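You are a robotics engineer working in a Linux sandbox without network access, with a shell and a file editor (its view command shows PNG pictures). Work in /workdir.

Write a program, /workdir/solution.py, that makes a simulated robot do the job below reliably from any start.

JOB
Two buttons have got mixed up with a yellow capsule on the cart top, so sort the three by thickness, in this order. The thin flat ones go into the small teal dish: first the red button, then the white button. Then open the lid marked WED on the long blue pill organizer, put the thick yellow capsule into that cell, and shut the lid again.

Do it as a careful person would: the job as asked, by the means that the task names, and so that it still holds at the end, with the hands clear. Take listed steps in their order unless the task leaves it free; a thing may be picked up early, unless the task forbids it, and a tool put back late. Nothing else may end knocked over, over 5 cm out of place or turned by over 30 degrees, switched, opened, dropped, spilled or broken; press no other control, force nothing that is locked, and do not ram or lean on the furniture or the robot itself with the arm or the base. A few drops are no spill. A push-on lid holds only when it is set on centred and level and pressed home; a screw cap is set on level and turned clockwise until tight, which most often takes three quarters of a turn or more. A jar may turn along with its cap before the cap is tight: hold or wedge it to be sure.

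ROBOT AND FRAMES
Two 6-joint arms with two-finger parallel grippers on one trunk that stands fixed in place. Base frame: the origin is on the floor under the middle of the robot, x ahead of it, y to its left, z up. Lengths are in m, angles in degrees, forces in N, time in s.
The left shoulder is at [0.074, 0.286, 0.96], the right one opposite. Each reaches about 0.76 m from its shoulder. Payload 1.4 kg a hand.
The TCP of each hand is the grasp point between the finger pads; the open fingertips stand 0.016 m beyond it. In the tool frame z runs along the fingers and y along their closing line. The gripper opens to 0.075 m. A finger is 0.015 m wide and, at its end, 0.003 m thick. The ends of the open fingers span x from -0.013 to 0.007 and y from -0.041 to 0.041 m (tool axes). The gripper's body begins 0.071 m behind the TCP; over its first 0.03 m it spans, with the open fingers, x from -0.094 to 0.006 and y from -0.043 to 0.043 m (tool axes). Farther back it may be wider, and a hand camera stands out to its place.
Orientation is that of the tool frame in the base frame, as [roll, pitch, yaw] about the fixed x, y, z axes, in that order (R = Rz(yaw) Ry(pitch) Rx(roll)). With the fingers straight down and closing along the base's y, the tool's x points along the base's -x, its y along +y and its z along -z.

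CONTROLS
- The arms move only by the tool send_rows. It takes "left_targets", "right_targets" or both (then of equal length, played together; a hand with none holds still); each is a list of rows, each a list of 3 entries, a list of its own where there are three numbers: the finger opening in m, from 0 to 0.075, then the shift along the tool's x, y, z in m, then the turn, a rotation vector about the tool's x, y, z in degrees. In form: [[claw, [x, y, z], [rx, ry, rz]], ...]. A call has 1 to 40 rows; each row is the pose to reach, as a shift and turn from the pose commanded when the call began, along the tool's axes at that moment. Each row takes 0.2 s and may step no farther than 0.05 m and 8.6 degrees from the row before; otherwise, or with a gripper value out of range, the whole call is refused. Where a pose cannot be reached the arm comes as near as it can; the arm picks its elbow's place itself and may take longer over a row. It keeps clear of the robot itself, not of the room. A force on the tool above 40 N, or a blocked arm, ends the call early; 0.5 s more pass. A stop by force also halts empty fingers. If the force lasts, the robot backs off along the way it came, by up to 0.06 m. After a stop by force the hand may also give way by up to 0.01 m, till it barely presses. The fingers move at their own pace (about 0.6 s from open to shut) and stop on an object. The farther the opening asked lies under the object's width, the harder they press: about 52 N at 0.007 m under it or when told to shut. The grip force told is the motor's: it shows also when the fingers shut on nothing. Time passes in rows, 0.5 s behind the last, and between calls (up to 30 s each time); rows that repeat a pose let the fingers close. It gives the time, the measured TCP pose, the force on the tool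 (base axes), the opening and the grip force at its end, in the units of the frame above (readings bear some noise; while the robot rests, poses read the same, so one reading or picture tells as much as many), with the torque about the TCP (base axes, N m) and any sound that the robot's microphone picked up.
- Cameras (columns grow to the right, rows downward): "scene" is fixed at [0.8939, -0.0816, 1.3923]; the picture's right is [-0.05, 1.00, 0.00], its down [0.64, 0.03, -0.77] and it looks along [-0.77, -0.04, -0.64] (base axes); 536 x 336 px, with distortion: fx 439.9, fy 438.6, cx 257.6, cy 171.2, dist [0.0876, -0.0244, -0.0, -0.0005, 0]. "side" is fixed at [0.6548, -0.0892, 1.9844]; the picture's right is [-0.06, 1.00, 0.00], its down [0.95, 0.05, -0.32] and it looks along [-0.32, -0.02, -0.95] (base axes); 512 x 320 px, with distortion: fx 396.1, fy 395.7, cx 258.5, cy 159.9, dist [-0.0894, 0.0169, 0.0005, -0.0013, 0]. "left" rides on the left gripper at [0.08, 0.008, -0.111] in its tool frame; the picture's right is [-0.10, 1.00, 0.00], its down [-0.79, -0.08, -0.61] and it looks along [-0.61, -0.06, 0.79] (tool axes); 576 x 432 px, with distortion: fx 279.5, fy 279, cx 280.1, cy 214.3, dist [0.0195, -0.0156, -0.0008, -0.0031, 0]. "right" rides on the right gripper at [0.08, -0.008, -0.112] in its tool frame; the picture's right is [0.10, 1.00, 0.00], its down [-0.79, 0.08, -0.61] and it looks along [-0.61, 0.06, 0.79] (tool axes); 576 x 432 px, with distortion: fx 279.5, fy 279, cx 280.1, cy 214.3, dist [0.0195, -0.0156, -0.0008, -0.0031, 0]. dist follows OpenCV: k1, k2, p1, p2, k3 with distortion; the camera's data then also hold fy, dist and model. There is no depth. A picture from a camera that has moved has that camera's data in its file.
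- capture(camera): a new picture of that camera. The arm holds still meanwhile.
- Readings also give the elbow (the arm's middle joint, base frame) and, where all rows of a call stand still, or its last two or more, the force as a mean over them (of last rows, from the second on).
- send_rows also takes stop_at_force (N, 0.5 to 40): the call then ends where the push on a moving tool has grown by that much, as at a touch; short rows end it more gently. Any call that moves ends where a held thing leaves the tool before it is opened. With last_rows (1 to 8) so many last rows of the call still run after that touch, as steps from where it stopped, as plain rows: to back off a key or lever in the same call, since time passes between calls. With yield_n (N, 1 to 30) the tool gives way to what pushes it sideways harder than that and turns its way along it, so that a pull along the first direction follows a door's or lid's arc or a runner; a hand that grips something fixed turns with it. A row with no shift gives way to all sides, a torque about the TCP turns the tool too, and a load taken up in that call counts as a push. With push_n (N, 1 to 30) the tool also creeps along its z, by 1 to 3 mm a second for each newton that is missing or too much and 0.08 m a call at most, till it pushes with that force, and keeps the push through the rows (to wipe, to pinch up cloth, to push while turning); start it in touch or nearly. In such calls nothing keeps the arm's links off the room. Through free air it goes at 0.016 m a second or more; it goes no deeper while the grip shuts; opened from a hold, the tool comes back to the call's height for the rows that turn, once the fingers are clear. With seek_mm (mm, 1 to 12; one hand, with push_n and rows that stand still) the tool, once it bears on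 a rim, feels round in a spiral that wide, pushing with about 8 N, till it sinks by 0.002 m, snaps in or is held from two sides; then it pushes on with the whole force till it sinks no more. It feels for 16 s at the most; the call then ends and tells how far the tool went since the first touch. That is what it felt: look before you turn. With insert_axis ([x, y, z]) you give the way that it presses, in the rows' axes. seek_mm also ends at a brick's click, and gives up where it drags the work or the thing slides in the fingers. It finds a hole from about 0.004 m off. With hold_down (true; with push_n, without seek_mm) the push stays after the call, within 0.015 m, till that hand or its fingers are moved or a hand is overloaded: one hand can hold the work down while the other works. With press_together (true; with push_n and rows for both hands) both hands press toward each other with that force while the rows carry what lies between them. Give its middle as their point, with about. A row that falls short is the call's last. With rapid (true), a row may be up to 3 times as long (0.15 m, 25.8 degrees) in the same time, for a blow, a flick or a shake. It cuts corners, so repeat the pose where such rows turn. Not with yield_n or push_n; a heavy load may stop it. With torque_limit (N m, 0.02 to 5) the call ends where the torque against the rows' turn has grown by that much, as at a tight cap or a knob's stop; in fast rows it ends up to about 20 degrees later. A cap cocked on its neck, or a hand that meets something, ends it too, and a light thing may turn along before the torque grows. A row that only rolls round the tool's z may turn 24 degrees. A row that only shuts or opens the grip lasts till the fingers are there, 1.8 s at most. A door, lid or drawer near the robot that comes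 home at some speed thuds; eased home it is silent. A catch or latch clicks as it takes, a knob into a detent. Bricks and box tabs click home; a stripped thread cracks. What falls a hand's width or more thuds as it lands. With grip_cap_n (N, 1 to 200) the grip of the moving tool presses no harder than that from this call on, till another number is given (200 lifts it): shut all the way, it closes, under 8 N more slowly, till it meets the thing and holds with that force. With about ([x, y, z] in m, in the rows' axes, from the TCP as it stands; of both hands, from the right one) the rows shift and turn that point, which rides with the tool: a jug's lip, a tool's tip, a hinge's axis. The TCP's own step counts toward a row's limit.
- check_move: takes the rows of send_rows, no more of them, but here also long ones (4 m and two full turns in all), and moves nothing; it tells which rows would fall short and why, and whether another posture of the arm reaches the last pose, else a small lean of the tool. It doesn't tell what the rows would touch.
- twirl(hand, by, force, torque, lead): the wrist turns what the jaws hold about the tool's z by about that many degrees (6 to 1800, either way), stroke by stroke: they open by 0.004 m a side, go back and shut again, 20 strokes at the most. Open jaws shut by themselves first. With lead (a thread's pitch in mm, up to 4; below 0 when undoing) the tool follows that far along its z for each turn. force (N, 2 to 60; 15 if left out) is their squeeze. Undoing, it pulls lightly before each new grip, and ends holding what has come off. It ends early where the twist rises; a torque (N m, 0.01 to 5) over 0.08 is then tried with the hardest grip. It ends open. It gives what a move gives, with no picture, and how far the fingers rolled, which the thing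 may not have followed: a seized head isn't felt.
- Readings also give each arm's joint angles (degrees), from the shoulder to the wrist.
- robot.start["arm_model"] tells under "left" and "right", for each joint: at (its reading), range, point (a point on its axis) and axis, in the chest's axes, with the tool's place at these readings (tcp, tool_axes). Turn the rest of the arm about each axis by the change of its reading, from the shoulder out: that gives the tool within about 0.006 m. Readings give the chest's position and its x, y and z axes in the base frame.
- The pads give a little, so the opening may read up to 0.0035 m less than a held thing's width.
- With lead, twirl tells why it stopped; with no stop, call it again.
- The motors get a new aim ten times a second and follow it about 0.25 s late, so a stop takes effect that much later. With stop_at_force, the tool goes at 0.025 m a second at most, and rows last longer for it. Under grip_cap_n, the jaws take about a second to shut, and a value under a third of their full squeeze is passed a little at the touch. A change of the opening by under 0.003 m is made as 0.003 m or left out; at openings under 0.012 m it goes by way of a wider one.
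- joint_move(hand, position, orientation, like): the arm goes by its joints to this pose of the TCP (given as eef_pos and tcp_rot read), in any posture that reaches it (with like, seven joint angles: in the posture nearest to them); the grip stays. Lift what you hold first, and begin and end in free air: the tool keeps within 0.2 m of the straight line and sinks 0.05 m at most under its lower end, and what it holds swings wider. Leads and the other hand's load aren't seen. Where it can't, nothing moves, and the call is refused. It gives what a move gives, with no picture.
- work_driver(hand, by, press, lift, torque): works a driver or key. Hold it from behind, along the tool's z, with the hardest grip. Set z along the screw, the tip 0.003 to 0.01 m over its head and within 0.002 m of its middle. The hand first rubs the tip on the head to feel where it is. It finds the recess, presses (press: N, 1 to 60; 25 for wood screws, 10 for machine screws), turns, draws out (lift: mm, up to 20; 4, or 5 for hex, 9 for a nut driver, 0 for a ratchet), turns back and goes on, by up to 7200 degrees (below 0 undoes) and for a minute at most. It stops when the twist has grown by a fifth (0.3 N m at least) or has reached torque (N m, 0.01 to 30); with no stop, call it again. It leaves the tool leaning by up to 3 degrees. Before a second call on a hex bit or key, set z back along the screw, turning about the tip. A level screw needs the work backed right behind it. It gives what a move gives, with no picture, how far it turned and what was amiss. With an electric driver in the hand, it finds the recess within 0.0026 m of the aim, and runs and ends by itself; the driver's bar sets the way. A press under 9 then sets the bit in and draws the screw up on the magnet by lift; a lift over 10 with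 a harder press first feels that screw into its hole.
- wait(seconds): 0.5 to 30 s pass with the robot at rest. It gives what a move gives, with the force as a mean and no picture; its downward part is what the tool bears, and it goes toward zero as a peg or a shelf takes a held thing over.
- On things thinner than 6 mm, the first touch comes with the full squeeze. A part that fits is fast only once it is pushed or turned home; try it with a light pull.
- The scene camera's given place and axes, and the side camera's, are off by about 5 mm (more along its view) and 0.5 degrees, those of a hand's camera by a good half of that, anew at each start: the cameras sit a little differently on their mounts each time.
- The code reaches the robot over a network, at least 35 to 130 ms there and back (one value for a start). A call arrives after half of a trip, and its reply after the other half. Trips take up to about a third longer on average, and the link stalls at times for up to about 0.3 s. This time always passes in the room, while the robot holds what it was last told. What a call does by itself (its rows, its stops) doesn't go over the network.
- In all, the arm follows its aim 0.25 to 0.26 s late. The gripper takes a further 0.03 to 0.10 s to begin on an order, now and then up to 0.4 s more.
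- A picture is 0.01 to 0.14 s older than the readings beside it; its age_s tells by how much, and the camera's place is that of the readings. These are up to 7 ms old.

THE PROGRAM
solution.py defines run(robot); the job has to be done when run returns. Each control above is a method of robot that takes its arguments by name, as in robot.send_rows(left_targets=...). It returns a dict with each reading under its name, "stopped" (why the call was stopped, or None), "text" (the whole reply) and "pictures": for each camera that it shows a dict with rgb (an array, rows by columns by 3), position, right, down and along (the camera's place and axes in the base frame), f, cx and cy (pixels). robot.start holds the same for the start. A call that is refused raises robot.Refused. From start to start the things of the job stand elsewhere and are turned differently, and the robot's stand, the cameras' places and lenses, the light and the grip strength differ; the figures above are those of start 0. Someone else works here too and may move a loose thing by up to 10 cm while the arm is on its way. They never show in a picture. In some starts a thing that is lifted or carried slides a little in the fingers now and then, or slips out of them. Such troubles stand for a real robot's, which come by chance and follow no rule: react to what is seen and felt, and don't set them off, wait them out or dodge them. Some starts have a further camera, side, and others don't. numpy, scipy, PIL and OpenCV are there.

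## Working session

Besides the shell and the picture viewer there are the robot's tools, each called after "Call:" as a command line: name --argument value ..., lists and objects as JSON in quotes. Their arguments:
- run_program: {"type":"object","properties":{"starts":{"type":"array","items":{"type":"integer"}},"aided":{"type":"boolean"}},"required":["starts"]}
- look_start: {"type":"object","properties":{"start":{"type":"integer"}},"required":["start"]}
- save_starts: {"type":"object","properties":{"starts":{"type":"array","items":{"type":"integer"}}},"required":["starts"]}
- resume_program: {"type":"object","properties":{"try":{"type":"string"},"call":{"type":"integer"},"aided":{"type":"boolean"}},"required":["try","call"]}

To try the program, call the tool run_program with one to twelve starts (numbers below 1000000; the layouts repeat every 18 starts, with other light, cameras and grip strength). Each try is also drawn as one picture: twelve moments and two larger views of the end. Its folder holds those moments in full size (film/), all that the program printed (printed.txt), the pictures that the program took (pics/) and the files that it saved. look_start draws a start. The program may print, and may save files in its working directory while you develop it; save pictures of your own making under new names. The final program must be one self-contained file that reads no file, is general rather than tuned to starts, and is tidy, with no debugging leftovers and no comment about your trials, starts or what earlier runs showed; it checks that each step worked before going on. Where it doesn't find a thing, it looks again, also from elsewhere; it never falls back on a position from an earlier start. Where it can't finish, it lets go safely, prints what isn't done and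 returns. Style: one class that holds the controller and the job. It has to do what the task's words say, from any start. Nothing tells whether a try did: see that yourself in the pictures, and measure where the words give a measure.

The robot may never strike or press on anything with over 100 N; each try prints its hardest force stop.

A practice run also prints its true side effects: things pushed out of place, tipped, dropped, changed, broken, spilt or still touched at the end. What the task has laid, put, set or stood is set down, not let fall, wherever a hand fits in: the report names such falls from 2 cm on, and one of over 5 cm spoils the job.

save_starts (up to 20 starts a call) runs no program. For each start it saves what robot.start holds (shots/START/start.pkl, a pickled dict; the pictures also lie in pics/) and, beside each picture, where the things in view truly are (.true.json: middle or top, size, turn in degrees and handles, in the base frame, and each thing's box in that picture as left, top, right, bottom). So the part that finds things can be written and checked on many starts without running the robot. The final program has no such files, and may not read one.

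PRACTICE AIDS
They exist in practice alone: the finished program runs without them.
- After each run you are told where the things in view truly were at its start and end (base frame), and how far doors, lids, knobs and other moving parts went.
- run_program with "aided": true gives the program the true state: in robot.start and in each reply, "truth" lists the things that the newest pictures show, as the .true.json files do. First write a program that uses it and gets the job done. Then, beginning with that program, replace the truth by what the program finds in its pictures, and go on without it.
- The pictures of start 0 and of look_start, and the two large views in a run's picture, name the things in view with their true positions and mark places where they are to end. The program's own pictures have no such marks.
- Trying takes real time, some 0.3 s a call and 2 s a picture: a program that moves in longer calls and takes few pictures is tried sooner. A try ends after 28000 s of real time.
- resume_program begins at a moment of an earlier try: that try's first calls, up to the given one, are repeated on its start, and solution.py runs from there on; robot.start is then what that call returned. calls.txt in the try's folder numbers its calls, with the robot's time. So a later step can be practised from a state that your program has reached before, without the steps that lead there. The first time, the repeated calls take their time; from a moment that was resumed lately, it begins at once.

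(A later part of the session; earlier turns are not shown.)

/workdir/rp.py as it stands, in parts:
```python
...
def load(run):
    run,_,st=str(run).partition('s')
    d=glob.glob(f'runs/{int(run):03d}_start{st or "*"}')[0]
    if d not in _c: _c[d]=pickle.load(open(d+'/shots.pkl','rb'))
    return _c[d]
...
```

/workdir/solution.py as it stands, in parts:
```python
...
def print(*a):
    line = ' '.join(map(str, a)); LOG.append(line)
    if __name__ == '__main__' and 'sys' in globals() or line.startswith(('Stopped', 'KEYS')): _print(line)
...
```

```bash
cd /workdir && cat src/d_plan.py src/dev.py exp/all.py src/z_tail.py build.sh summ.sh
```

```text
    # ---- Planning ----

    def reach(self, hand, pose):
        """Joint angles for a true pose, and the degrees that they have to spare (below 0: out of reach)."""
        arm, (position, tool) = self.arms[hand], self.as_read(hand, pose)
        angles = self.inverse(hand, (position, tool), np.r_[arm.angles[:-1], 0.0])
        reached = self.forward(hand, angles)
        miss = 1000 * np.linalg.norm(reached[0] - position) + np.linalg.norm(to_vector(reached[1] @ tool.T))
        return angles, min(np.abs(angles[:, None] - arm.limits).min(), angles[ELBOW] - LEAST_BEND) - miss

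    def clearance(self, pose, gap, ignored):
        """How far a hand keeps from the things, and its body from the cart top."""
        points = hand_points(gap) @ pose[1].T + pose[0]
        room = [points[hand_points(gap)[:, 2] < -0.03, 2] - self.top]
        for name, place in self.things.items():
            if name in ignored:
                continue
            local = (points - [*place[:2], self.floor_under(name, place)]) @ from_vector(place[2] * UP)
            if name == ORGANIZER:
                on_lid = (local - [HINGE_X, self.cell_y, HINGE_Z]) @ turn("y", self.lid_angle)
                room.append(box_distance(local, [HINGE_X - LID_LENGTH, -BODY[1], -1], [*BODY[:2], LID_TOP]))
                room.append(box_distance(on_lid, [-LID_LENGTH, -LID_WIDTH / 2, 0], [0, LID_WIDTH / 2, 0]))
            elif name == DISH:
                upright = np.c_[np.hypot(local[:, 0], local[:, 1]), local[:, 2]]
                room.append(box_distance(upright, [DISH_FOOT + 0.006, -1], [DISH_RADIUS, DISH_HEIGHT]))
            else:
                room.append(box_distance(local, np.r_[SOLIDS[name].min(0)[:2], -1], SOLIDS[name].max(0)))
        return min(distances.min() for distances in room)

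    def crowding(self, pose, gap):
        """How far a hand comes into the zone around whatever stands on the left of the cart top."""
        if ORGANIZER not in self.things:
            return 0.0
        points = hand_points(gap) @ pose[1].T + pose[0]
        outside = np.c_[self.things[ORGANIZER][0] - 0.1 - points[:, 0], self.free_to - points[:, 1]]
        return max(0.055 - box_distance(outside, -np.inf, 0.0).min(), 0.0)

    def choose(self, hand, options, ignored=(), spare=8.0):
        """The option whose pose the hand reaches with the most room and at the least cost."""
        for option in options:
            option.room = self.clearance(option.pose, option.gap, ignored)
            option.merit = 1000 * min(option.room, 0.012) - 250 * self.crowding(option.pose, option.gap) - option.cost
        best = None
        for option in sorted(options, key=lambda o: -o.merit):
            if option.room < -0.002 or best and option.merit <= best.merit:
                continue
            left_over = self.reach(hand, option.pose)[1]
            option.merit -= max(spare - left_over, 0)
            if left_over > 2 and (not best or option.merit > best.merit):
                best = option
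        return best

    def travel(self, hand, goal, height=0.05, ignored=()):
        """Go up, across and down to a true pose, by the lowest way that keeps clear."""
        start, first, last = self.pose(hand), self.joint_angles(hand), self.reach(hand, goal)[0]
        tilt, gap = from_vector(self.error[hand][3:]), self.arms[hand].gap
        shares = np.linspace(0, 1, 13)
        spins = [tilt @ self.forward(hand, first + share * (last - first))[1] for share in shares]
        tips = [pose[0] + pose[1] @ TIP for pose in (start, goal)]
        best, best_merit = None, -np.inf
        for rise, pull in product((0, 0.02, 0.05, 0.08), (0, 0.04, 0.08)):
            way = tips[0] + np.outer(shares, tips[1] - tips[0]) - np.outer(np.sin(np.pi * shares), [pull, 0, 0])
            way[:, 2] = np.maximum(way[:, 2], self.top + height + rise)
            poses = [tip_pose(*pair) for pair in zip(way, spins)]
            rooms = [min(self.clearance(p, gap, ignored), 0.012) - 0.25 * self.crowding(p, gap) for p in poses]
            merit = sum(rooms) - 0.1 * rise - 0.15 * pull
            if merit > best_merit:
                best, best_merit = poses, merit
        return self.glide(hand, best + [goal], 0.12)

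    def plan_grasp(self, hand, name):
        """A pose with the fingertips on the cart top on either side of a small thing,
        if possible unlike those that have just failed."""
        x, y, yaw = self.things[name]
        point = np.array([x, y, self.floor_under(name, self.things[name])])
        headings = [(heading, 0) for heading in range(-150, 151, 15)]
        if name == CAPSULE:
            headings = [((yaw + skew + flip + 180) % 360 - 180, skew)
                        for skew in (0, -12, 12, -24, 24, -36, 36) for flip in (0, 180)]
        gaps = (0.034, 0.024) if name == CAPSULE else (0.046, 0.036)
        options = [SimpleNamespace(name=name, hand=hand, gap=gap, heading=heading, lean=lean,
                                   pose=tip_pose(point, hand_axes(heading, lean)),
                                   cost=0.15 * abs(lean - 12) + 0.02 * abs(heading) + 0.006 * skew ** 2 + 2 * (gap < gaps[0]))
                   for (heading, skew), lean, gap in product(headings, (-6, 3, 12, 20, 28, 36), gaps)]
        for option, failed in product(options, self.tried):
            option.cost += 4 * (abs(option.heading - failed.heading) + abs(option.lean - failed.lean) < 14)
        return self.choose(hand, options, ignored=[name])

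    def plan_dish(self, grasp):
        """A pose with the fingertips on the dish's floor, beside what lies there already."""
        middle = np.r_[self.things[DISH][:2], self.top + DISH_FLOOR]
        options = []
        for heading, lean, ahead in product(range(-60, 91, 15), (3, 12, 20, 28, 36, 44), (-0.015, 0.015)):
            point = middle + turn("z", heading) @ [ahead, 0, 0]
            overlap = sum(max(0.029 - np.hypot(*(place - point)[:2]), 0)
                          for name, place in self.things.items() if name in SMALL)
            options.append(SimpleNamespace(
                gap=0.034, heading=heading, pose=tip_pose(point, hand_axes(heading, lean)),
                cost=0.15 * abs(lean - grasp.lean) + 0.02 * abs(heading - grasp.heading) + 1000 * overlap))
        return self.choose(grasp.hand, options, spare=22)

    def plan_aside(self, grasp):
        """A free place before the organizer that both hands reach, and where the lid's catch stays in reach."""
        heading, options = self.things[ORGANIZER][2], []
        for y, lean in product((-0.12, -0.09, -0.065, 0.045, 0.07), (12, 20, 28, 36)):
            point = self.on_organizer([-0.068, self.cell_y + y, 0])
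            options.append(SimpleNamespace(
                gap=grasp.gap, heading=heading, pose=tip_pose(point, hand_axes(heading, lean)),
                cost=0.15 * abs(lean - grasp.lean) + 100 * max(abs(point[1]) - 0.1, 0) + 10 * abs(y)))
        return self.choose(grasp.hand, options, ignored=[grasp.name])

    def plan_at_cell(self, hand, point, gap, poses, ignored=(ORGANIZER,), spare=8.0, tip=TIP):
        """Tool axes for work at a point reckoned from the cell, out of (heading, lean, roll, cost)."""
        options = [SimpleNamespace(gap=gap, axes=hand_axes(*pose[:3]), cost=pose[3]) for pose in poses]
        for option in options:
            option.pose = self.at_cell(point, option, tip)
        return self.choose(hand, options, ignored, spare)

    def plan_cell(self, grasp):
        """The hand leans far enough to keep its sloping fingers off the open lid."""
        return self.plan_at_cell(grasp.hand, [0, 0, 0.013], 0.01,
                                 [(0, lean, 0, 0.3 * lean) for lean in range(22, 39, 2)], (ORGANIZER, CAPSULE), 15)

import pickle, time
_print = print
LOG = []
def print(*a):
    line = ' '.join(map(str, a)); LOG.append(line)
    if __name__ == '__main__' and 'sys' in globals() or line.startswith(('Stopped', 'KEYS')): _print(line)
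np.set_printoptions(precision=1, suppress=True, linewidth=200)
KEY = {RED: 'button', WHITE: 'button', CAPSULE: 'capsule', DISH: 'dish', ORGANIZER: 'organizer'}
def rays_px(v,r): return cv2.projectPoints(np.c_[r,np.ones(len(r))],np.zeros(3),np.zeros(3),v.matrix,v.dist)[0].reshape(-1,2)
def overlay(c,v,sc=2,gamma=0.7,title=''):
    im=(255*(np.clip(v.rgb,0,255)/255)**gamma).astype(np.uint8)[:,:,::-1]
    im=cv2.resize(im,None,fx=sc,fy=sc,interpolation=cv2.INTER_CUBIC)
    P=lambda px:np.round(((px+.5)*sc-.5)*16).astype(np.int32)
    for n,p in c.things.items():
        for s in c.solids(n,p,c.floor_under(n,p)):
            h=silhouette(s,v.position,v.axes)
            if np.abs(h).max()<1.7: cv2.polylines(im,[P(rays_px(v,h))],True,(0,255,0) if n in v.found else (255,255,255),1,cv2.LINE_AA,4)
    R=[f.seen[0] for f in v.found.values()]+list(getattr(v,'tipdebug',[0,0,[]])[2])
    if v.camera in HANDS:
        a=c.arms[v.camera]
        for s in finger_solids(c.reading[v.camera+'_finger_gap'],FINGER[:2]):
            cv2.polylines(im,[P(rays_px(v,silhouette(s,a.camera_place,a.camera_axes)))],True,(255,255,0),1,cv2.LINE_AA,4)
    for r in R:
        for p in P(rays_px(v,r)): cv2.circle(im,tuple(map(int,p)),14,(255,0,255),-1,cv2.LINE_AA,4)
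    cv2.putText(im,title,(4,40),0,1,(0,255,255),2)
    return im

class Spy:
    def __init__(s, robot):
        s.r, s.start, s.Refused, s.n, s.truth = robot, robot.start, robot.Refused, 0, robot.start.get('truth') or []
        s.keys = set(); s.known = {}
    def __getattr__(s, k):
        def f(**kw):
            s.n += 1
            o = getattr(s.r, k)(**kw)
            s.truth = o.get('truth') or s.truth
            for t in o.get('truth') or []:
                if 'centre' in t and t['name'].endswith(('button', 'capsule', 'dish', 'organizer')):
                    old = s.known.setdefault(t['name'], [])
                    if not any(np.hypot(*np.subtract(p, t['centre'])[:2]) < 0.006 for p in old):
                        old.append(t['centre']); print(f'   #{s.n} AT', t['name'], t['centre'], t['yaw'])
            extra = [l for l in o['text'].split('\n') if l and not l.startswith(('left', 'right', 'time_s', 'chest', 'stops so far')) or 'reach' in l]
            if k != 'capture' and (extra or o['stopped']): print(f'   #{s.n} |', '' if o['stopped'] else extra, str(o['stopped'] or '')[:90], o.get('heard') or '')
            s.keys |= set(o)
            return o
        return f

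class Dev(PillSorter):
    def __init__(self, robot):
        self.shots, self.moves = [], []
        super().__init__(Spy(robot))
    def true(self, key):
        return [t for t in self.robot.truth if t['name'].endswith(key)]
    def state(self):
        o, l = self.true('organizer'), self.true('wednesday lid')
        others = [(t['name'].split()[-2], t['now']) for t in self.true('day lid') if 'wednes' not in t['name'] and abs(t['now']) > 0.5]
        return f"org {[(t['centre'], t['yaw'], t['tilt']) for t in o]} lid {[t['now'] for t in l]} {others or ''}"
    def make_view(self, camera, picture):
        v = super().make_view(camera, picture); v.picture = picture
        return v
    def measure(self, view, *a, **k):
        import copy
        before = copy.deepcopy({k: v for k, v in self.__dict__.items() if k not in ('robot', 'shots', 'reading', 'moves')})
        before['reading'] = {k: v for k, v in self.reading.items() if k not in ('pictures', 'truth')}
        v = super().measure(view, *a, **k)
        n = self.robot.n
        self.shots.append((n, v.camera, v.picture, before, self.robot.truth, a))
        line = f'#{n} look {v.camera} err {self.error[v.camera]} {"A" if v.anchored else ""}'
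        off = np.zeros(2)
        o = self.true('organizer')
        if o and ORGANIZER in self.things: off = (self.things[ORGANIZER][:2] - o[0]['centre'][:2]) * 1000
        for name in v.found:
            T = self.true(KEY[name]); line += f' {name[:3]}'
            if T:
                t = min(T, key=lambda t: np.hypot(*(self.things[name][:2] - t['centre'][:2])))
                line += f"{(self.things[name][:2] - t['centre'][:2]) * 1000 - off * (name != ORGANIZER)}"
            else: line += f'{self.things[name] * [1000, 1000, 1]}'
        if v.camera in HANDS and not self.arms[v.camera].calibrated: line += ' UNCAL'
        print(line)
        cv2.imwrite(f'o{n:03d}_{v.camera}.jpg', overlay(self, v, title=f'{n} {v.camera}'))
        return v
    def choose(self, hand, options, *a, **k):
        b = super().choose(hand, options, *a, **k)
        print('   plan', hand, b and {k: (round(float(v), 3) if np.isscalar(v) and not isinstance(v, str) else v) for k, v in vars(b).items() if k not in ('pose', 'hand', 'cost', 'axes')}, b and f'lean {np.degrees(np.arccos(-b.pose[1][2,2])):.0f} head {np.degrees(np.arctan2(b.pose[1][1,2],b.pose[1][0,2])):.0f}')
        return b
    def measure_lid(self, view):
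        super().measure_lid(view); print('   LID', self.lid_angle, self.state())
    def cell_is_filled(self, view):
        r = super().cell_is_filled(view); print('   FILLED', r, [(t['centre'], t['yaw']) for t in self.true('capsule')]); return r
    def bear(self, hand, force, **k):
        ok = super().bear(hand, force, **k)
        print(f"#{self.robot.n} bear {hand} {force} F {self.reading[hand+'_force']} tip {(self.tip(hand)-self.on_organizer(np.zeros(3)))*1000}", self.state())
        return ok
    def glide(self, hand, poses, *a, **k):
        ok = super().glide(hand, poses, *a, **k)
        p, R = self.pose(hand)
        print(f"#{self.robot.n} t={self.reading['time_s']} {hand} tip to {(poses[-1][0]+poses[-1][1]@TIP-self.top*UP)*1000} miss {(p-poses[-1][0])*1000} {np.linalg.norm(to_vector(R@poses[-1][1].T)):.1f}deg F {self.reading[hand+'_force']} {'' if ok else 'NOT OK'}")
        return ok
    def send(self, hand, aims, **k):
        ok = super().send(hand, aims, **k)
        q = self.joint_angles(hand); qa = self.inverse(hand, self.arms[hand].aim, q)
        J = self.forward(hand, q)[2]
        self.moves.append((self.robot.n, hand, qa, q, np.array(self.reading[hand+'_joint angles']), np.r_[self.reading[hand+'_force'], self.reading[hand+'_ft_torque']], J, self.arms[hand].rising.copy()))
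        return ok
    def grip(self, hand, *a, **k):
        r = super().grip(hand, *a, **k)
        print(f"#{self.robot.n} {hand} grip {a} -> {self.reading[hand+'_finger_gap']} {self.reading[hand+'_grasp_force']}", f'tip {self.in_organizer(self.tip(hand))*1000}' if ORGANIZER in self.things else '', self.state() if hand == 'left' else '')
        return r
    def relax(self, hand):
        super().relax(hand); print(f"#{self.robot.n} relax {hand} F {self.reading[hand+'_force']}", self.state())
    def dump(self):
        open('log.txt', 'w').write('\n'.join(LOG) + '\n')
        pickle.dump((self.robot.start, self.shots, self.moves), open('shots.pkl', 'wb'))
for _n in 'survey sort_button pick_up put_in_dish set_aside open_lid hold_organizer undo_catch swing_lid fill_cell put_in_cell lower_lid press_lid shut_lid'.split():
    def _f(self, *a, _n=_n, **k):
        print(f'== {_n}', *[x for x in a if isinstance(x, (str, float))], f'#{self.robot.n}')
        return getattr(PillSorter, _n)(self, *a, **k)
    setattr(Dev, _n, _f)
def run(robot):
    c = Dev(robot)
    try: job(c)
    finally:
        c.dump(); print('KEYS', 'calls', c.robot.n, 'cpu', round(time.process_time()))
def job(c):
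    c.work()


def run(robot):
    PillSorter(robot).work()
#!/bin/sh
# build.sh [tail files]: concatenates the parts into solution.py
cd /workdir; cat src/a_head.py src/a_init.py src/b_vision.py src/c_motion.py $(ls src/d_*.py src/e_*.py 2>/dev/null) "$@" > solution.py; python3 -c "import ast;ast.parse(open('solution.py').read())"
#!/bin/sh
# summ.sh RUN : short digest of each start's log
for d in runs/$1_start*; do echo "--- $d: $(grep -c '== pick_up' $d/log.txt) picks, $(grep -c '== undo' $d/log.txt) catches, $(grep -c '== press_lid' $d/log.txt) presses"; grep -E " \| |NOT OK|Stopped|LID|FILLED|\('(thurs|tues|fri|mon)day" $d/log.txt | cut -c1-170 | sed 's/the commanded pose.*//' | head -${2:-12}; done
```

```bash
cd /workdir && cat src/b_vision.py
```

```text
    # ---- Seeing ----

    def make_view(self, camera, picture):
        """A picture with its colours sorted and its camera where it is believed to be."""
        axes = np.array([picture["right"], picture["down"], picture["along"]], float).T
        view = SimpleNamespace(
            camera=camera, rgb=picture["rgb"].astype(np.float32), focal=picture["f"],
            matrix=np.array([[picture["f"], 0, picture["cx"]],
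                             [0, picture.get("fy", picture["f"]), picture["cy"]], [0, 0, 1]], float),
            dist=np.array(picture.get("dist", np.zeros(5)), float),
            read_axes=Rotation.from_matrix(axes).as_matrix(),
            pivot=np.array(picture["position"], float), tool=np.eye(3), error=self.error[camera],
            found={}, anchored=False)
        if camera in HANDS:
            arm = self.arms[camera]
            view.tool = view.read_axes @ arm.camera_axes.T
            view.pivot = view.pivot - view.tool @ arm.camera_given
        view.masks, view.scores = colours(view.rgb)
        view.clear = ~self.own_fingers(view)
        view.position, view.axes = self.camera_pose(view, self.error[camera])
        return view

    def own_fingers(self, view):
        """A generous mask of the gripper in its own camera's picture."""
        mask = np.zeros(view.rgb.shape[:2], np.uint8)
        if view.camera not in HANDS:
            return mask > 0
        arm, gap = self.arms[view.camera], self.reading[view.camera + "_finger_gap"]
        lens = SimpleNamespace(matrix=view.matrix, dist=view.dist, position=arm.camera_place, axes=arm.camera_axes)
        parts = finger_solids(gap, FINGER[:2]) + finger_solids(gap, FINGER[1:])
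        for part in parts + [box((-0.094, 0.0), (-0.06, 0.06), (-0.071, -0.09))]:
            cv2.fillConvexPoly(mask, cv2.convexHull(to_pixels(lens, part).astype(np.int32)), 1)
        margin = 5 if arm.calibrated else 21
        return cv2.dilate(mask, np.ones((margin, margin))) > 0

    def camera_pose(self, view, error):
        """The camera's pose if its readings are off by this shift (mm) and turn."""
        tilt = from_vector(error[3:])
        lever = view.tool @ self.arms[view.camera].camera_place if view.camera in HANDS else np.zeros(3)
        return view.pivot + error[:3] / 1000 + tilt @ lever, tilt @ view.read_axes

    def floor_under(self, name, place):
        return self.top + (DISH_FLOOR if name in SMALL and self.in_dish(place) else 0.0)

    def in_dish(self, place):
        return DISH in self.things and np.hypot(*(place[:2] - self.things[DISH][:2])) < 0.042

    def solids(self, name, place, floor):
        """A thing's convex parts at a place (x, y, yaw)."""
        parts = organizer_solids(self.cell_y, self.lid_angle) if name == ORGANIZER else [SOLIDS[name]]
        spin = from_vector(place[2] * UP)
        return [part @ spin.T + [place[0], place[1], floor] for part in parts]

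    def blobs(self, view, name, least_area):
        """Masks of the patches of a thing's colour within reach and near its last place, largest first."""
        count, labels, stats, middles = cv2.connectedComponentsWithStats(view.masks[name].astype(np.uint8))
        spots = on_level(view, to_rays(view, middles), self.top)
        return [labels == k for k in np.argsort(-stats[:, cv2.CC_STAT_AREA])
                if k and stats[k, cv2.CC_STAT_AREA] >= least_area
                and 0.2 < spots[k, 0] < 0.8 and abs(spots[k, 1]) < 0.55 and self.moved(name, spots[k]) < 0.27]

    def moved(self, name, place):
        """How far a place is from where a thing was last seen."""
        return np.hypot(*(place[:2] - self.things.get(name, place)[:2]))

    def fit_alone(self, view, name, seen, guess, freedom):
        """Fit one thing to what is seen of it. Its size may differ by the freedom, as if it lay
        at another height. Gives its place, that size, the rim's misfit and the fit's cost."""
        floor = self.floor_under(name, guess)

        def errors(values):
            middle = np.array([values[0] / 1000, values[1] / 1000, floor])
            solids = [middle + (solid - middle) * (1 + values[3] / 100)
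                      for solid in self.solids(name, [middle[0], middle[1], values[2]], floor)]
            return misfit(view, seen, solids, view.position, view.axes)

        def residuals(values, width):
            return np.r_[soften(np.concatenate(errors(values)), width),
                         values[3] / (100 * freedom), (values[2] - guess[2]) / 100]

        values = np.r_[guess[:2] * 1000, guess[2], 0.0]
        for width in (20.0, 1.5):
            fit = least_squares(residuals, values, args=(width,), xtol=1e-5, ftol=1e-4, max_nfev=25)
            values = fit.x
        error, along = np.abs(errors(values)[0]), np.r_[8 * turn("z", values[2])[:2, 1], 0, 0]
        slid = np.minimum(np.abs(errors(values + along)[0]), np.abs(errors(values - along)[0]))
        return SimpleNamespace(place=np.r_[values[:2] / 1000, values[2]], size=1 + values[3] / 100, seen=seen,
                               error=error, cost=fit.cost, at_ends=((error < 1.5) & (slid > 2)).sum())

    def perimeter(self, view, name, place):
        solid = np.concatenate(self.solids(name, place, self.floor_under(name, place)))
        hull = silhouette(solid, view.position, view.axes)
        return np.linalg.norm(np.roll(hull, 1, 0) - hull, axis=1).sum() * view.focal

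    def trace_organizer(self, view):
        """What is seen of the organizer, and its blue pixels as points at the height of its lids."""
        blobs = self.blobs(view, ORGANIZER, 120)
        if not blobs:
            return None, None
        spots = [on_level(view, to_rays(view, np.argwhere(b)[::5, ::-1]), self.top + 0.02)[:, :2]
                 for b in blobs]
        near = [k for k, s in enumerate(spots) if np.hypot(*(s.mean(0) - spots[0].mean(0))) < 0.25]
        core = np.any([blobs[k] for k in near], 0)
        reach = 0.025 * view.focal / np.linalg.norm(view.position - [*spots[0].mean(0), self.top])
        walls = view.masks["bluish"] & view.clear & ~view.masks[DISH] & ~view.masks[RED]
        walls &= ndimage.distance_transform_edt(~core) < reach
        mask = ndimage.binary_propagation(core, mask=core | ndimage.binary_opening(walls))
        rim = trace(mask, view.scores[ORGANIZER], view.masks["wood"] & view.clear)[::2]
        if len(rim) < 40:
            return None, None
        return evidence(view, rim, core), np.concatenate([spots[k] for k in near])

    def find_organizer(self, view):
        """Fit the organizer from where it last was, or anew if that is clearly better."""
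        seen, spots = self.trace_organizer(view)
        if not seen:
            return None
        corners = cv2.boxPoints(cv2.minAreaRect(spots.astype(np.float32)))
        side = max(corners[1] - corners[0], corners[2] - corners[1], key=np.linalg.norm)
        guess = np.r_[corners.mean(0), np.degrees(np.arctan2(side[1], side[0])) % 180 - 90]
        fit = self.fit_alone(view, ORGANIZER, seen, guess, 0.01)
        if ORGANIZER in self.things:
            unmoved = self.fit_alone(view, ORGANIZER, seen, self.things[ORGANIZER], 0.01)
            fit = unmoved if unmoved.cost < 1.1 * fit.cost + 10 else fit
        view.anchored = fit.at_ends > 8
        if not view.anchored:
            if ORGANIZER not in self.things:
                return None
            fit.place = self.things[ORGANIZER]
        return fit if np.percentile(fit.error, 60) < 4 else None

    def find_dish(self, view):
        blobs = self.blobs(view, DISH, 150)
        if not blobs:
            return None
        rim = trace(blobs[0], view.scores[DISH], view.masks["wood"] & view.clear)[::2]
        if len(rim) < 15:
            return None
        seen = evidence(view, rim, blobs[0])
        guess = np.r_[on_level(view, seen[1], self.top + DISH_HEIGHT).mean(0)[:2], 0]
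        fit = self.fit_alone(view, DISH, seen, guess, 0.02)
        share = 2 * (fit.error < 2).sum() / self.perimeter(view, DISH, fit.place)
        return fit if share > 0.3 and abs(fit.size - 1) < 0.15 else None

    def spots_that_stand_out(self, view, name, score):
        """Points on the cart top where a thing's score peaks, with the scores in and around each."""
        middle = self.things[ORGANIZER]
        xs = np.arange(middle[0] - 0.24, middle[0] + 0.22, 0.0015)
        ys = np.arange(middle[1] - 0.45, middle[1] + 0.35, 0.0015)
        points = grid(xs, ys, self.top + 0.004)
        flat = cv2.GaussianBlur(sample(view, np.maximum(score, -15), points), (0, 0), 1.2)
        span = 13 if name == CAPSULE else 23
        around = np.max([cv2.morphologyEx(flat, cv2.MORPH_OPEN, line) for line in LINES], 0)
        allowed = view.masks[RED] if name == RED else ~(view.masks[RED] | view.masks[ORGANIZER])
        lids = cv2.morphologyEx(view.masks[ORGANIZER].astype(np.uint8), cv2.MORPH_CLOSE, np.ones((9, 9)))
        rise = cv2.GaussianBlur(flat - around, (0, 0), span / 9)
        rise *= sample(view, allowed & (lids == 0), points) > 0.5
        peaks = np.argwhere((rise == ndimage.maximum_filter(rise, span)) & (rise > 8))
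        peaks = sorted(map(tuple, peaks), key=lambda p: -rise[p])[:8]
        return [(points[p], flat[p], around[p]) for p in peaks]

    def find_small(self, view, name):
        """Look for a small thing by its colour's strength, and by its share, which shadows leave alone."""
        strength = cv2.GaussianBlur(view.scores[name], (0, 0), 0.8)
        share = 180 * strength / (cv2.GaussianBlur(view.rgb.max(2), (0, 0), 0.8) + 35)
        fits = [self.fit_small(view, name, smooth, *spot)
                for smooth in (strength, share) for spot in self.spots_that_stand_out(view, name, smooth)]
        return max(filter(None, fits), key=lambda fit: fit.merit, default=None)

    def fit_small(self, view, name, smooth, point, inside, outside):
        """The fit to a spot's outline, if that has the colour, size and shape of a small thing."""
        column, row = np.round(to_pixels(view, point)).astype(int)
        radius = 0.0125 * view.focal / ((point - view.position) @ view.axes[:, 2])
        rows, columns = np.ogrid[:smooth.shape[0], :smooth.shape[1]]
        distance = np.hypot(rows - row, columns - column)
        window, pale = distance < 2.2 * radius + 3, view.rgb.min(2)
        if not (window & (distance > 1.3 * radius)).any():
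            return None
        glints = 1.2 * (name != WHITE) * np.maximum(pale - np.percentile(pale[window & (distance > 1.3 * radius)], 92), 0)
        score, smooth = view.scores[name] + glints, smooth + cv2.GaussianBlur(glints, (0, 0), 0.8)
        mask = ndimage.binary_fill_holes((smooth > (inside + outside) / 2) & window)
        labels = cv2.connectedComponents(mask.astype(np.uint8), connectivity=4)[1]
        label = ndimage.map_coordinates(labels, [[row], [column]], order=0)[0]
        mask = labels == label
        if not label or not self.has_colour(name, view.rgb[mask].mean(0)):
            return None
        backdrop = view.masks["wood"] | view.masks[DISH] | (name != WHITE) & (pale > 100)
        rim = trace(mask, score, backdrop, np.clip(radius / 7, 1.5, 2.5))
        if len(rim) < 10:
            return None
        spots = on_level(view, to_rays(view, np.argwhere(mask)[:, ::-1]), point[2])[:, :2]
        lengthwise = np.linalg.eigh(np.cov(spots.T))[1][:, 1]
        guess = np.r_[spots.mean(0), np.degrees(np.arctan2(lengthwise[1], lengthwise[0]))]
        fit = self.fit_alone(view, name, evidence(view, rim, mask), guess, 0.03)
        good = fit.error < 0.6 + radius / 40
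        share = min(1.0, 1.1 * good.sum() / self.perimeter(view, name, fit.place))
        fit.merit = np.sqrt(inside - outside) * share * good.mean()
        return fit if share > 0.42 and good.mean() > 0.6 and abs(fit.size - 1) < 0.15 and fit.merit > 1.6 else None

    @staticmethod
    def has_colour(name, rgb):
        red, green, blue = rgb
        if name == WHITE:
            return rgb.min() > 0.62 * rgb.max() and rgb.min() > 40
        if name == CAPSULE:
            return 0.52 * red < green < 1.05 * red and blue < 0.62 * green
        return green < 0.55 * red

    def adjust(self, view, found, doubt):
        """Fit the camera's error and the found things' places together to their outlines.
        A thing far from where it was last seen counts as moved. Grazing views tell less."""
        grazing = view.position[2] < self.top + 0.1
        floors = [self.floor_under(name, fit.place) for name, fit in found.items()]
        scale = np.array([1000, 1000, 1])
        before = self.error[view.camera]

        def residuals(values, width):
            position, axes = self.camera_pose(view, values[:6])
            parts = [(values[:6] - before) / np.repeat(doubt, 3)]
            for (name, fit), floor, place in zip(found.items(), floors, values[6:].reshape(-1, 3)):
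                error = misfit(view, fit.seen, self.solids(name, place / scale, floor), position, axes)
                trust = {ORGANIZER: 5 if grazing else 15, CAPSULE: 1.5}.get(name, 4)
                parts.append(soften(np.concatenate(error), width) * trust / np.sqrt(len(error[0])))
                shift = place - self.things.get(name, fit.place) * scale
                parts.append(soften(shift[:2] / 3, 2 * width) * (name in self.things))
                if name == ORGANIZER:
                    parts.append([soften(shift[2], 1.5), 0.0 if view.anchored else 10 * shift[1]])
                else:
                    parts.append([(place[2] - fit.place[2]) / 100])
            return np.concatenate(parts)

        values = np.r_[view.error, np.concatenate([fit.place * scale for fit in found.values()])]
        for width in (4.0, 0.8):
            values = least_squares(residuals, values, args=(width,), xtol=1e-5, ftol=1e-4, max_nfev=20).x
        view.error = values[:6]
        view.position, view.axes = self.camera_pose(view, view.error)
        for fit, place in zip(found.values(), values[6:].reshape(-1, 3)):
            fit.place = place / scale

    def measure(self, view, names):
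        """Update the camera's error and the places of the big things and these small ones."""
        doubt = (3.0, 1.0) if view.camera in self.aligned else (10.0, 4.0)
        if view.camera not in HANDS:
            doubt = (4.0, 0.4)
        found = {ORGANIZER: self.find_organizer(view), DISH: self.find_dish(view)}
        found = {name: fit for name, fit in found.items() if fit and self.moved(name, fit.place) < 0.2}
        if found:
            self.adjust(view, found, doubt)
        if ORGANIZER in found:
            self.things.setdefault(ORGANIZER, found[ORGANIZER].place)
            self.aligned.add(view.camera)
        if ORGANIZER in self.things:
            found.update({name: fit for name in names if (fit := self.find_small(view, name))})
        if found:
            self.adjust(view, found, doubt)
        self.error[view.camera], view.found = view.error, found
        self.things.update({name: fit.place for name, fit in found.items()})
        if ORGANIZER in found:
            self.measure_room(view)
        return view

    def measure_lid(self, view):
        """Take the lid's angle from the organizer's outline. A lid that is just ajar looks shut."""
        def cost(angle):
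            self.lid_angle = angle
            solids = self.solids(ORGANIZER, self.things[ORGANIZER], self.top)
            error = np.concatenate(misfit(view, view.found[ORGANIZER].seen, solids, view.position, view.axes))
            return (soften(error, 2.0) ** 2).sum() + 30 * (angle > 0)

        self.lid_angle = min([0, *range(30, 113, 2)], key=cost)

    def read_labels(self, view):
        """Find the WED cell by matching the row of labels with the days of the week.
        Tells whether they could be read."""
        cells, across = CELL_PITCH * np.arange(3, -4, -1), np.arange(0.018, -0.018, -0.0005)
        lids = [sample(view, view.rgb[..., 0], self.on_organizer(grid(across, y + across, LID_TOP))) for y in cells]
        match = np.array([[cv2.matchTemplate(lid, lettering(day), cv2.TM_CCOEFF_NORMED).max() for lid in lids]
                          for day in DAYS])
        weeks = sorted((np.trace(np.roll(match, -first, 0)), first) for first in range(7))
        if weeks[-1][0] < weeks[-2][0] + 0.5:
            return False
        self.cell_y = cells[DAYS.index("WED") - weeks[-1][1]]
        return True

    def cell_is_filled(self, view):
        """Whether a patch of the capsule's colour shows in the open cell."""
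        points = grid(np.arange(-0.024, 0.024, 0.001), self.cell_y + np.arange(-0.015, 0.0151, 0.001), 0.012)
        red, green, blue = np.moveaxis(sample(view, view.rgb, self.on_organizer(points)), -1, 0)
        return ORGANIZER in view.found and ((red + green) / 2 > 1.3 * blue + 4).sum() > 60

    def measure_room(self, view):
        """Note how far to the left the cart top is seen to be bare. Mirrored wood looks darker."""
        x, y, _ = self.things[ORGANIZER]
        ys = y + np.arange(0, 0.43, 0.003)
        wood = sample(view, view.masks["wood"] * view.rgb[..., 0], grid(x + np.arange(0, 0.14, 0.005), ys, self.top))
        bare = (wood > 0.72 * np.percentile(wood[:, ys < y + BODY[1]], 85)).mean(0) > 0.2
        self.free_to = max(self.free_to, ys[np.argmin(np.r_[(bare | (ys < y + BODY[1] + 0.01))[:-1], False])])

    def measure_top(self, view):
        """Take the cart top's height from how long the organizer looks."""
        fit = self.find_organizer(view)
        if fit:
            size = self.fit_alone(view, ORGANIZER, fit.seen, fit.place, 1.0).size
            self.top = view.position[2] - (view.position[2] - self.top) / size

    def calibrate_camera(self, view):
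        """Find the hand camera's true place on the hand from the open fingertips' outlines."""
        arm = self.arms[view.camera]
        tips = finger_solids(arm.gap, FINGER[:2])
        red, _, blue = np.moveaxis(view.rgb, -1, 0)
        lit = 2 * red - blue
        tool = SimpleNamespace(matrix=view.matrix, dist=view.dist, position=arm.camera_place, axes=arm.camera_axes)
        outlines = []
        for tip in tips:
            end, root = to_pixels(tool, [tip[:4].mean(0), tip[4:].mean(0)])
            window = np.zeros(lit.shape, np.uint8)
            cv2.circle(window, tuple(int(v) for v in end), 55, 1, -1)
            smooth = cv2.GaussianBlur(lit, (0, 0), 0.8)
            level = np.percentile(smooth[window > 0], [4, 60])
            mask = (smooth < level @ [0.6, 0.4]) & ~view.masks[ORGANIZER] & ~view.masks[DISH] & (window > 0)
            labels = cv2.connectedComponents(cv2.morphologyEx(mask.astype(np.uint8), cv2.MORPH_OPEN, np.ones((2, 2))))[1]
            under = labels[int(root[1]), int(root[0]) - 12:int(root[0]) + 13]
            if not under.any():
                return
            mask = mask & ndimage.binary_dilation(labels == np.bincount(under[under > 0]).argmax())
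            rim = trace(mask, -lit, view.masks["wood"] & (smooth > level.mean()))
            rim = rim[np.linalg.norm(rim - end, axis=1) < 45]
            if len(rim) < 40:
                return
            outlines.append(rim[rim[:, 1] < rim[:, 1].min() + 28])
        rays = [to_rays(view, rim) for rim in outlines]

        def errors(shift):
            return [outline_error(r, [tip], arm.camera_given + shift / 1000, arm.camera_axes) * view.focal
                    for r, tip in zip(rays, tips)]

        shift = np.zeros(3)
        for width in (8.0, 0.8):
            shift = least_squares(lambda s: np.r_[soften(np.concatenate(errors(s)), width), s / 5], shift).x
        if all((np.abs(e) < 1).sum() > 42 for e in errors(shift)) and np.abs(shift).max() < 12:
            arm.camera_place, arm.calibrated = arm.camera_given + shift / 1000, True
```

```bash
cd /workdir && ls runs | tail -14; tail -25 runs/044_start32/log.txt | cut -c1-260; ls runs/044_start32; tail -8 runs/044_start32/calls.txt | cut -c1-400
```

```text
042_start19
043_start19
044_start20
044_start21
044_start22
044_start23
044_start24
044_start25
044_start26
044_start29
044_start31
044_start32
044_start34
044_start35
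#190 bear left [ 0.6 -0.  -5. ] F [-8.0, 5.4, 5.0] tip [-14.7   1.3  30.3] org [([0.474, -0.023, 0.812], -92.0, 0)] lid [3.5] 
#191 bear left [ 1.1 -0.  -9. ] F [-0.5, -0.1, 11.5] tip [-14.8   1.1  29.3] org [([0.474, -0.023, 0.812], -92.0, 0)] lid [3.1] 
#192 bear left [  1.6  -0.  -13. ] F [-2.0, -0.3, 14.8] tip [-14.9   1.5  27.6] org [([0.474, -0.023, 0.812], -92.0, 0)] lid [2.8] 
#193 bear left [  2.  -0. -17.] F [0.5, -2.4, 19.6] tip [-15.3   1.5  26.1] org [([0.474, -0.023, 0.812], -92.0, 0)] lid [2.4] 
   #194 | ['heard: click']  click
#194 bear left [  2.5  -0.1 -21. ] F [2.4, -3.4, 18.5] tip [-15.4   1.6  24.4] org [([0.474, -0.023, 0.812], -92.0, 0)] lid [-0.0] 
#195 bear left [ 0.4 -0.  -3. ] F [-3.0, 3.0, 5.9] tip [-14.4   1.3  28. ] org [([0.474, -0.023, 0.812], -92.0, 0)] lid [-0.0] 
#196 t=450.5 left tip to [466.9 -21.   78. ] miss [ 1.7 -0.6  3.2] 0.5deg F [-1.6, 1.0, 0.6] 
== press_lid -0.0357 #196
   plan left {'gap': 0.0, 'room': 0.094, 'merit': 10.8} lean 22 head -1
#197 left grip (0.0, 20.0) -> 0.0 34.9 tip [-12.6   0.3  81.2] org [([0.474, -0.023, 0.812], -92.0, 0)] lid [-0.0] 
#198 t=454.1 left tip to [467.3 -57.7  49.9] miss [ 0.1  0.3 -0.5] 0.3deg F [-5.4, 5.6, -0.7] 
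#199 t=456.6 left tip to [467.3 -57.7  29.9] miss [-1.7  0.3  0.8] 0.5deg F [4.9, -5.2, 5.8] 
#200 bear left [ 0.6 -0.  -5. ] F [-3.9, 3.7, 7.7] tip [-15.2 -33.3  28.8] org [([0.474, -0.023, 0.812], -92.0, 0)] lid [-0.0] 
#201 bear left [ 1.1 -0.  -9. ] F [-3.9, 3.8, 10.7] tip [-15.1 -32.2  27.7] org [([0.474, -0.023, 0.812], -92.0, 0)] lid [-0.0] 
#202 bear left [  1.6  -0.  -13. ] F [-3.1, 1.3, 15.1] tip [-15.4 -32.2  26.6] org [([0.475, -0.023, 0.812], -92.0, 0)] lid [-0.0] 
#203 bear left [  2.  -0. -17.] F [-0.7, -1.3, 19.3] tip [-15.5 -32.3  25.3] org [([0.475, -0.023, 0.812], -92.0, 0)] lid [-0.0] 
#204 bear left [  2.5  -0.1 -21. ] F [-1.0, -1.3, 20.6] tip [-15.5 -32.4  25.2] org [([0.475, -0.023, 0.812], -92.0, 0)] lid [-0.0] 
#205 bear left [  3.1  -0.1 -26. ] F [-2.0, -0.4, 19.5] tip [-15.3 -32.4  25.1] org [([0.475, -0.023, 0.812], -92.0, 0)] lid [-0.0] 
#206 bear left [ 0.4 -0.  -3. ] F [-5.0, 4.9, 5.8] tip [-14.3 -32.6  29.2] org [([0.475, -0.023, 0.812], -92.0, 0)] lid [-0.0] 
#207 t=479.1 left tip to [466.9 -54.9  79.2] miss [-1.2 -0.7 -1.9] 0.4deg F [-5.8, 5.7, -2.0] 
   #208 |  stopped in row 37 (left hand): the arm was blocked; the commanded pose is now the measured 
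   #210 | ['the left forearm leant on something, up to 7 N']  
#210 relax left F [-4.7, 0.3, -0.8] org [([0.475, -0.023, 0.812], -92.0, 0)] lid [-0.0] 
#210 t=489.0 left tip to [260. 280. 150.] miss [325.8 -75.8  27.3] 14.5deg F [-4.7, 0.3, -0.8] NOT OK
calls.txt
film
film.png
log.txt
o000_scene.jpg
o003_right.jpg
o006_right.jpg
o008_right.jpg
o011_right.jpg
o013_right.jpg
o023_right.jpg
o026_right.jpg
o037_right.jpg
o039_right.jpg
o042_right.jpg
o044_right.jpg
o052_right.jpg
o054_right.jpg
o055_scene.jpg
o057_right.jpg
o063_right.jpg
o067_left.jpg
o070_left.jpg
o073_left.jpg
o075_left.jpg
o077_left.jpg
o079_left.jpg
o082_left.jpg
o084_left.jpg
o092_left.jpg
o101_left.jpg
o104_left.jpg
o108_left.jpg
o114_left.jpg
o134_left.jpg
o144_left.jpg
o146_left.jpg
o149_left.jpg
o151_left.jpg
o162_left.jpg
o164_left.jpg
o167_left.jpg
o176_left.jpg
o178_left.jpg
o186_left.jpg
pics
printed.txt
shots.pkl
solution.py
203 464.7 s send_rows
204 467.6 s send_rows
205 471.9 s send_rows
206 476.1 s send_rows
207 479.1 s send_rows
208 487.1 s send_rows
209 488.2 s wait
210 489.0 s joint_move
```

```bash
cd /workdir && cat rp.py; cat > /tmp/park.py <<'E'
import sys,pickle,numpy as np
sys.path.insert(0,'/workdir')
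import solution as S
from solution import *
for st in (32,23):
    start,shots,moves=pickle.load(open(f'/workdir/runs/044_start{st}/shots.pkl','rb'))
    for m in moves[-3:]:
        print(m[0],m[1],'aim',m[2],'q',m[3],'read',m[4])
    print(start['arm_model']['left']['range'])
E
python3 /tmp/park.py
```

```text
# rp.py run:n ... replays looks offline with the current vision code -> view/a.png ; run:all prints all
import sys,glob,copy
src=''.join(open(f).read() for f in ['src/a_head.py','src/a_init.py','src/b_vision.py','src/c_motion.py']+sorted(glob.glob('src/[de]_*.py'))+['src/dev.py'])
exec(src)
from mont import mont
_c={}
def load(run):
    run,_,st=str(run).partition('s')
    d=glob.glob(f'runs/{int(run):03d}_start{st or "*"}')[0]
    if d not in _c: _c[d]=pickle.load(open(d+'/shots.pkl','rb'))
    return _c[d]
def restore(run,n):
    S,shots,M=load(run)
    n,cam,pic,before,truth,args=[s for s in shots if s[0]==int(n)][-1]
    c=PillSorter(SimpleNamespace(start=S)); c.__dict__.update(copy.deepcopy(before))
    return c,c.make_view(cam,pic),truth,args
def report(c,v,truth):
    line=f'{v.camera} err {c.error[v.camera]} {"A" if v.anchored else ""}'
    tr=lambda k:[t for t in truth if t['name'].endswith(k)]
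    off=(c.things[ORGANIZER][:2]-tr('organizer')[0]['centre'][:2])*1000 if tr('organizer') else 0
    for name in v.found:
        T=tr(KEY[name]); line+=' '+name[:3]
        if T:
            t=min(T,key=lambda t:np.hypot(*(c.things[name][:2]-t['centre'][:2])))
            line+=f"{(c.things[name][:2]-t['centre'][:2])*1000-off*(name!=ORGANIZER)}"
    return line
if __name__=='__main__':
    ims=[]
    for a in sys.argv[1:]:
        run,n=a.split(':')
        for k in ([s[0] for s in load(run)[1]] if n=='all' else n.split(',')):
            c,v,truth,args=restore(run,k)
            c.measure(v,*args); print(run,k,report(c,v,truth))
            if n!='all':
                for x in getattr(v,'debug',[]): print('    ',x[0],x[1]*[1000,1000,1],np.round(x[2:],2).tolist())
                ims.append(cv2.resize(overlay(c,v,title=f'{run}:{k}'),None,fx=.65,fy=.65,interpolation=cv2.INTER_AREA))
    if ims: cv2.imwrite('view/a.png',mont(ims,2))
```

```bash
cd /workdir && sed -i 's/^from solution import \*/from solution import *\nfrom builtins import print/' /tmp/park.py; python3 /tmp/park.py; tail -4 runs/044_start23/log.txt | cut -c1-250; for d in runs/044_start*; do tail -1 $d/log.txt | cut -c1-150; done
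```

```text
206 left aim [ 44.1  59.   52.3  53.5 104.4  42. ] q [ 44.2  56.4  51.3  53.1 104.4  41.8] read [ 44.3  56.4   0.   51.2  53.2 104.4  41.9]
207 left aim [ 44.5  58.2  37.6  65.6 104.8  42.2] q [ 44.4  57.2  38.6  65.1 104.7  42.4] read [ 44.4  57.3   0.   38.5  65.2 104.6  42.4]
210 left aim [10.4 54.5 22.8 76.2 87.6  7.2] q [10.4 53.9 22.4 76.4 87.6  7.2] read [10.4 53.6  0.  23.  76.1 87.5  7.2]
[[-148.0, 173.0], [-88.0, 118.0], [0.0, 0.0], [2.0, 175.0], [-88.0, 88.0], [2.0, 178.0], [-118.0, 118.0]]
183 left aim [30.9 44.2 77.4 45.1 97.8 27.2] q [30.9 42.3 76.6 45.1 97.5 27.2] read [30.9 42.3  0.  76.7 45.  97.5 27.2]
184 left aim [30.9 39.  68.5 55.1 97.  27.2] q [30.9 39.8 69.2 54.6 97.1 27.1] read [30.8 39.8  0.  69.3 54.5 97.  27.1]
187 left aim [ 12.1 -12.4 118.2  58.   88.3  -4.1] q [ 12.1 -12.4 118.2  58.   88.4  -4. ] read [ 12.  -12.5   0.  118.3  57.9  88.3  -4.1]
[[-148.0, 173.0], [-88.0, 118.0], [0.0, 0.0], [2.0, 175.0], [-88.0, 88.0], [2.0, 178.0], [-118.0, 118.0]]
#184 t=420.2 left tip to [456.2  60.5  81.6] miss [ 0.3 -0.7  0.6] 0.5deg F [-1.0, -0.3, -1.9] 
   #185 |  stopped in row 31 (left hand): the arm was blocked; the commanded pose is now the measured 
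#187 relax left F [-0.1, -0.1, -0.3] org [([0.475, 0.101, 0.812], -91.0, 0)] lid [-0.0] 
#187 t=428.8 left tip to [260. 280. 150.] miss [ 25.5 -32.1   0.7] 2.8deg F [-0.1, -0.1, -0.3] NOT OK
#212 t=507.1 left tip to [260. 280. 150.] miss [-1.7  0.7  0. ] 0.5deg F [1.6, -1.2, 0.8] 
#192 t=451.3 left tip to [260. 280. 150.] miss [-0.3  0.7  3.2] 1.1deg F [1.7, -1.9, 1.6] 
#176 t=408.8 left tip to [260. 280. 150.] miss [-0.9  1.2  1.1] 0.7deg F [2.0, -1.8, 1.4] 
#187 t=428.8 left tip to [260. 280. 150.] miss [ 25.5 -32.1   0.7] 2.8deg F [-0.1, -0.1, -0.3] NOT OK
#177 t=421.6 left tip to [260. 280. 150.] miss [2.1 0.5 2.8] 1.0deg F [1.8, -1.9, 1.7] 
#171 t=416.7 left tip to [260. 280. 150.] miss [-0.  -0.4  1.8] 0.3deg F [2.1, -1.2, 1.1] 
#187 t=430.8 left tip to [260. 280. 150.] miss [-0.2 -0.8  3. ] 0.6deg F [1.4, -1.5, 1.8] 
#180 t=423.4 left tip to [260. 280. 150.] miss [ 0.  -0.   2.2] 0.3deg F [1.9, -1.3, 1.0] 
#208 t=495.7 left tip to [260. 280. 150.] miss [-1.9 -0.1 -1.4] 0.4deg F [2.6, -0.9, 1.0] 
#210 t=489.0 left tip to [260. 280. 150.] miss [325.8 -75.8  27.3] 14.5deg F [-4.7, 0.3, -0.8] NOT OK
#200 t=469.1 left tip to [260. 280. 150.] miss [-1.3  0.5 -0.2] 0.2deg F [2.4, -2.6, 1.3] 
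#184 t=434.6 left tip to [260. 280. 150.] miss [-1.6  1.3 -2.7] 0.1deg F [-1.5, -1.0, -0.8] 
```

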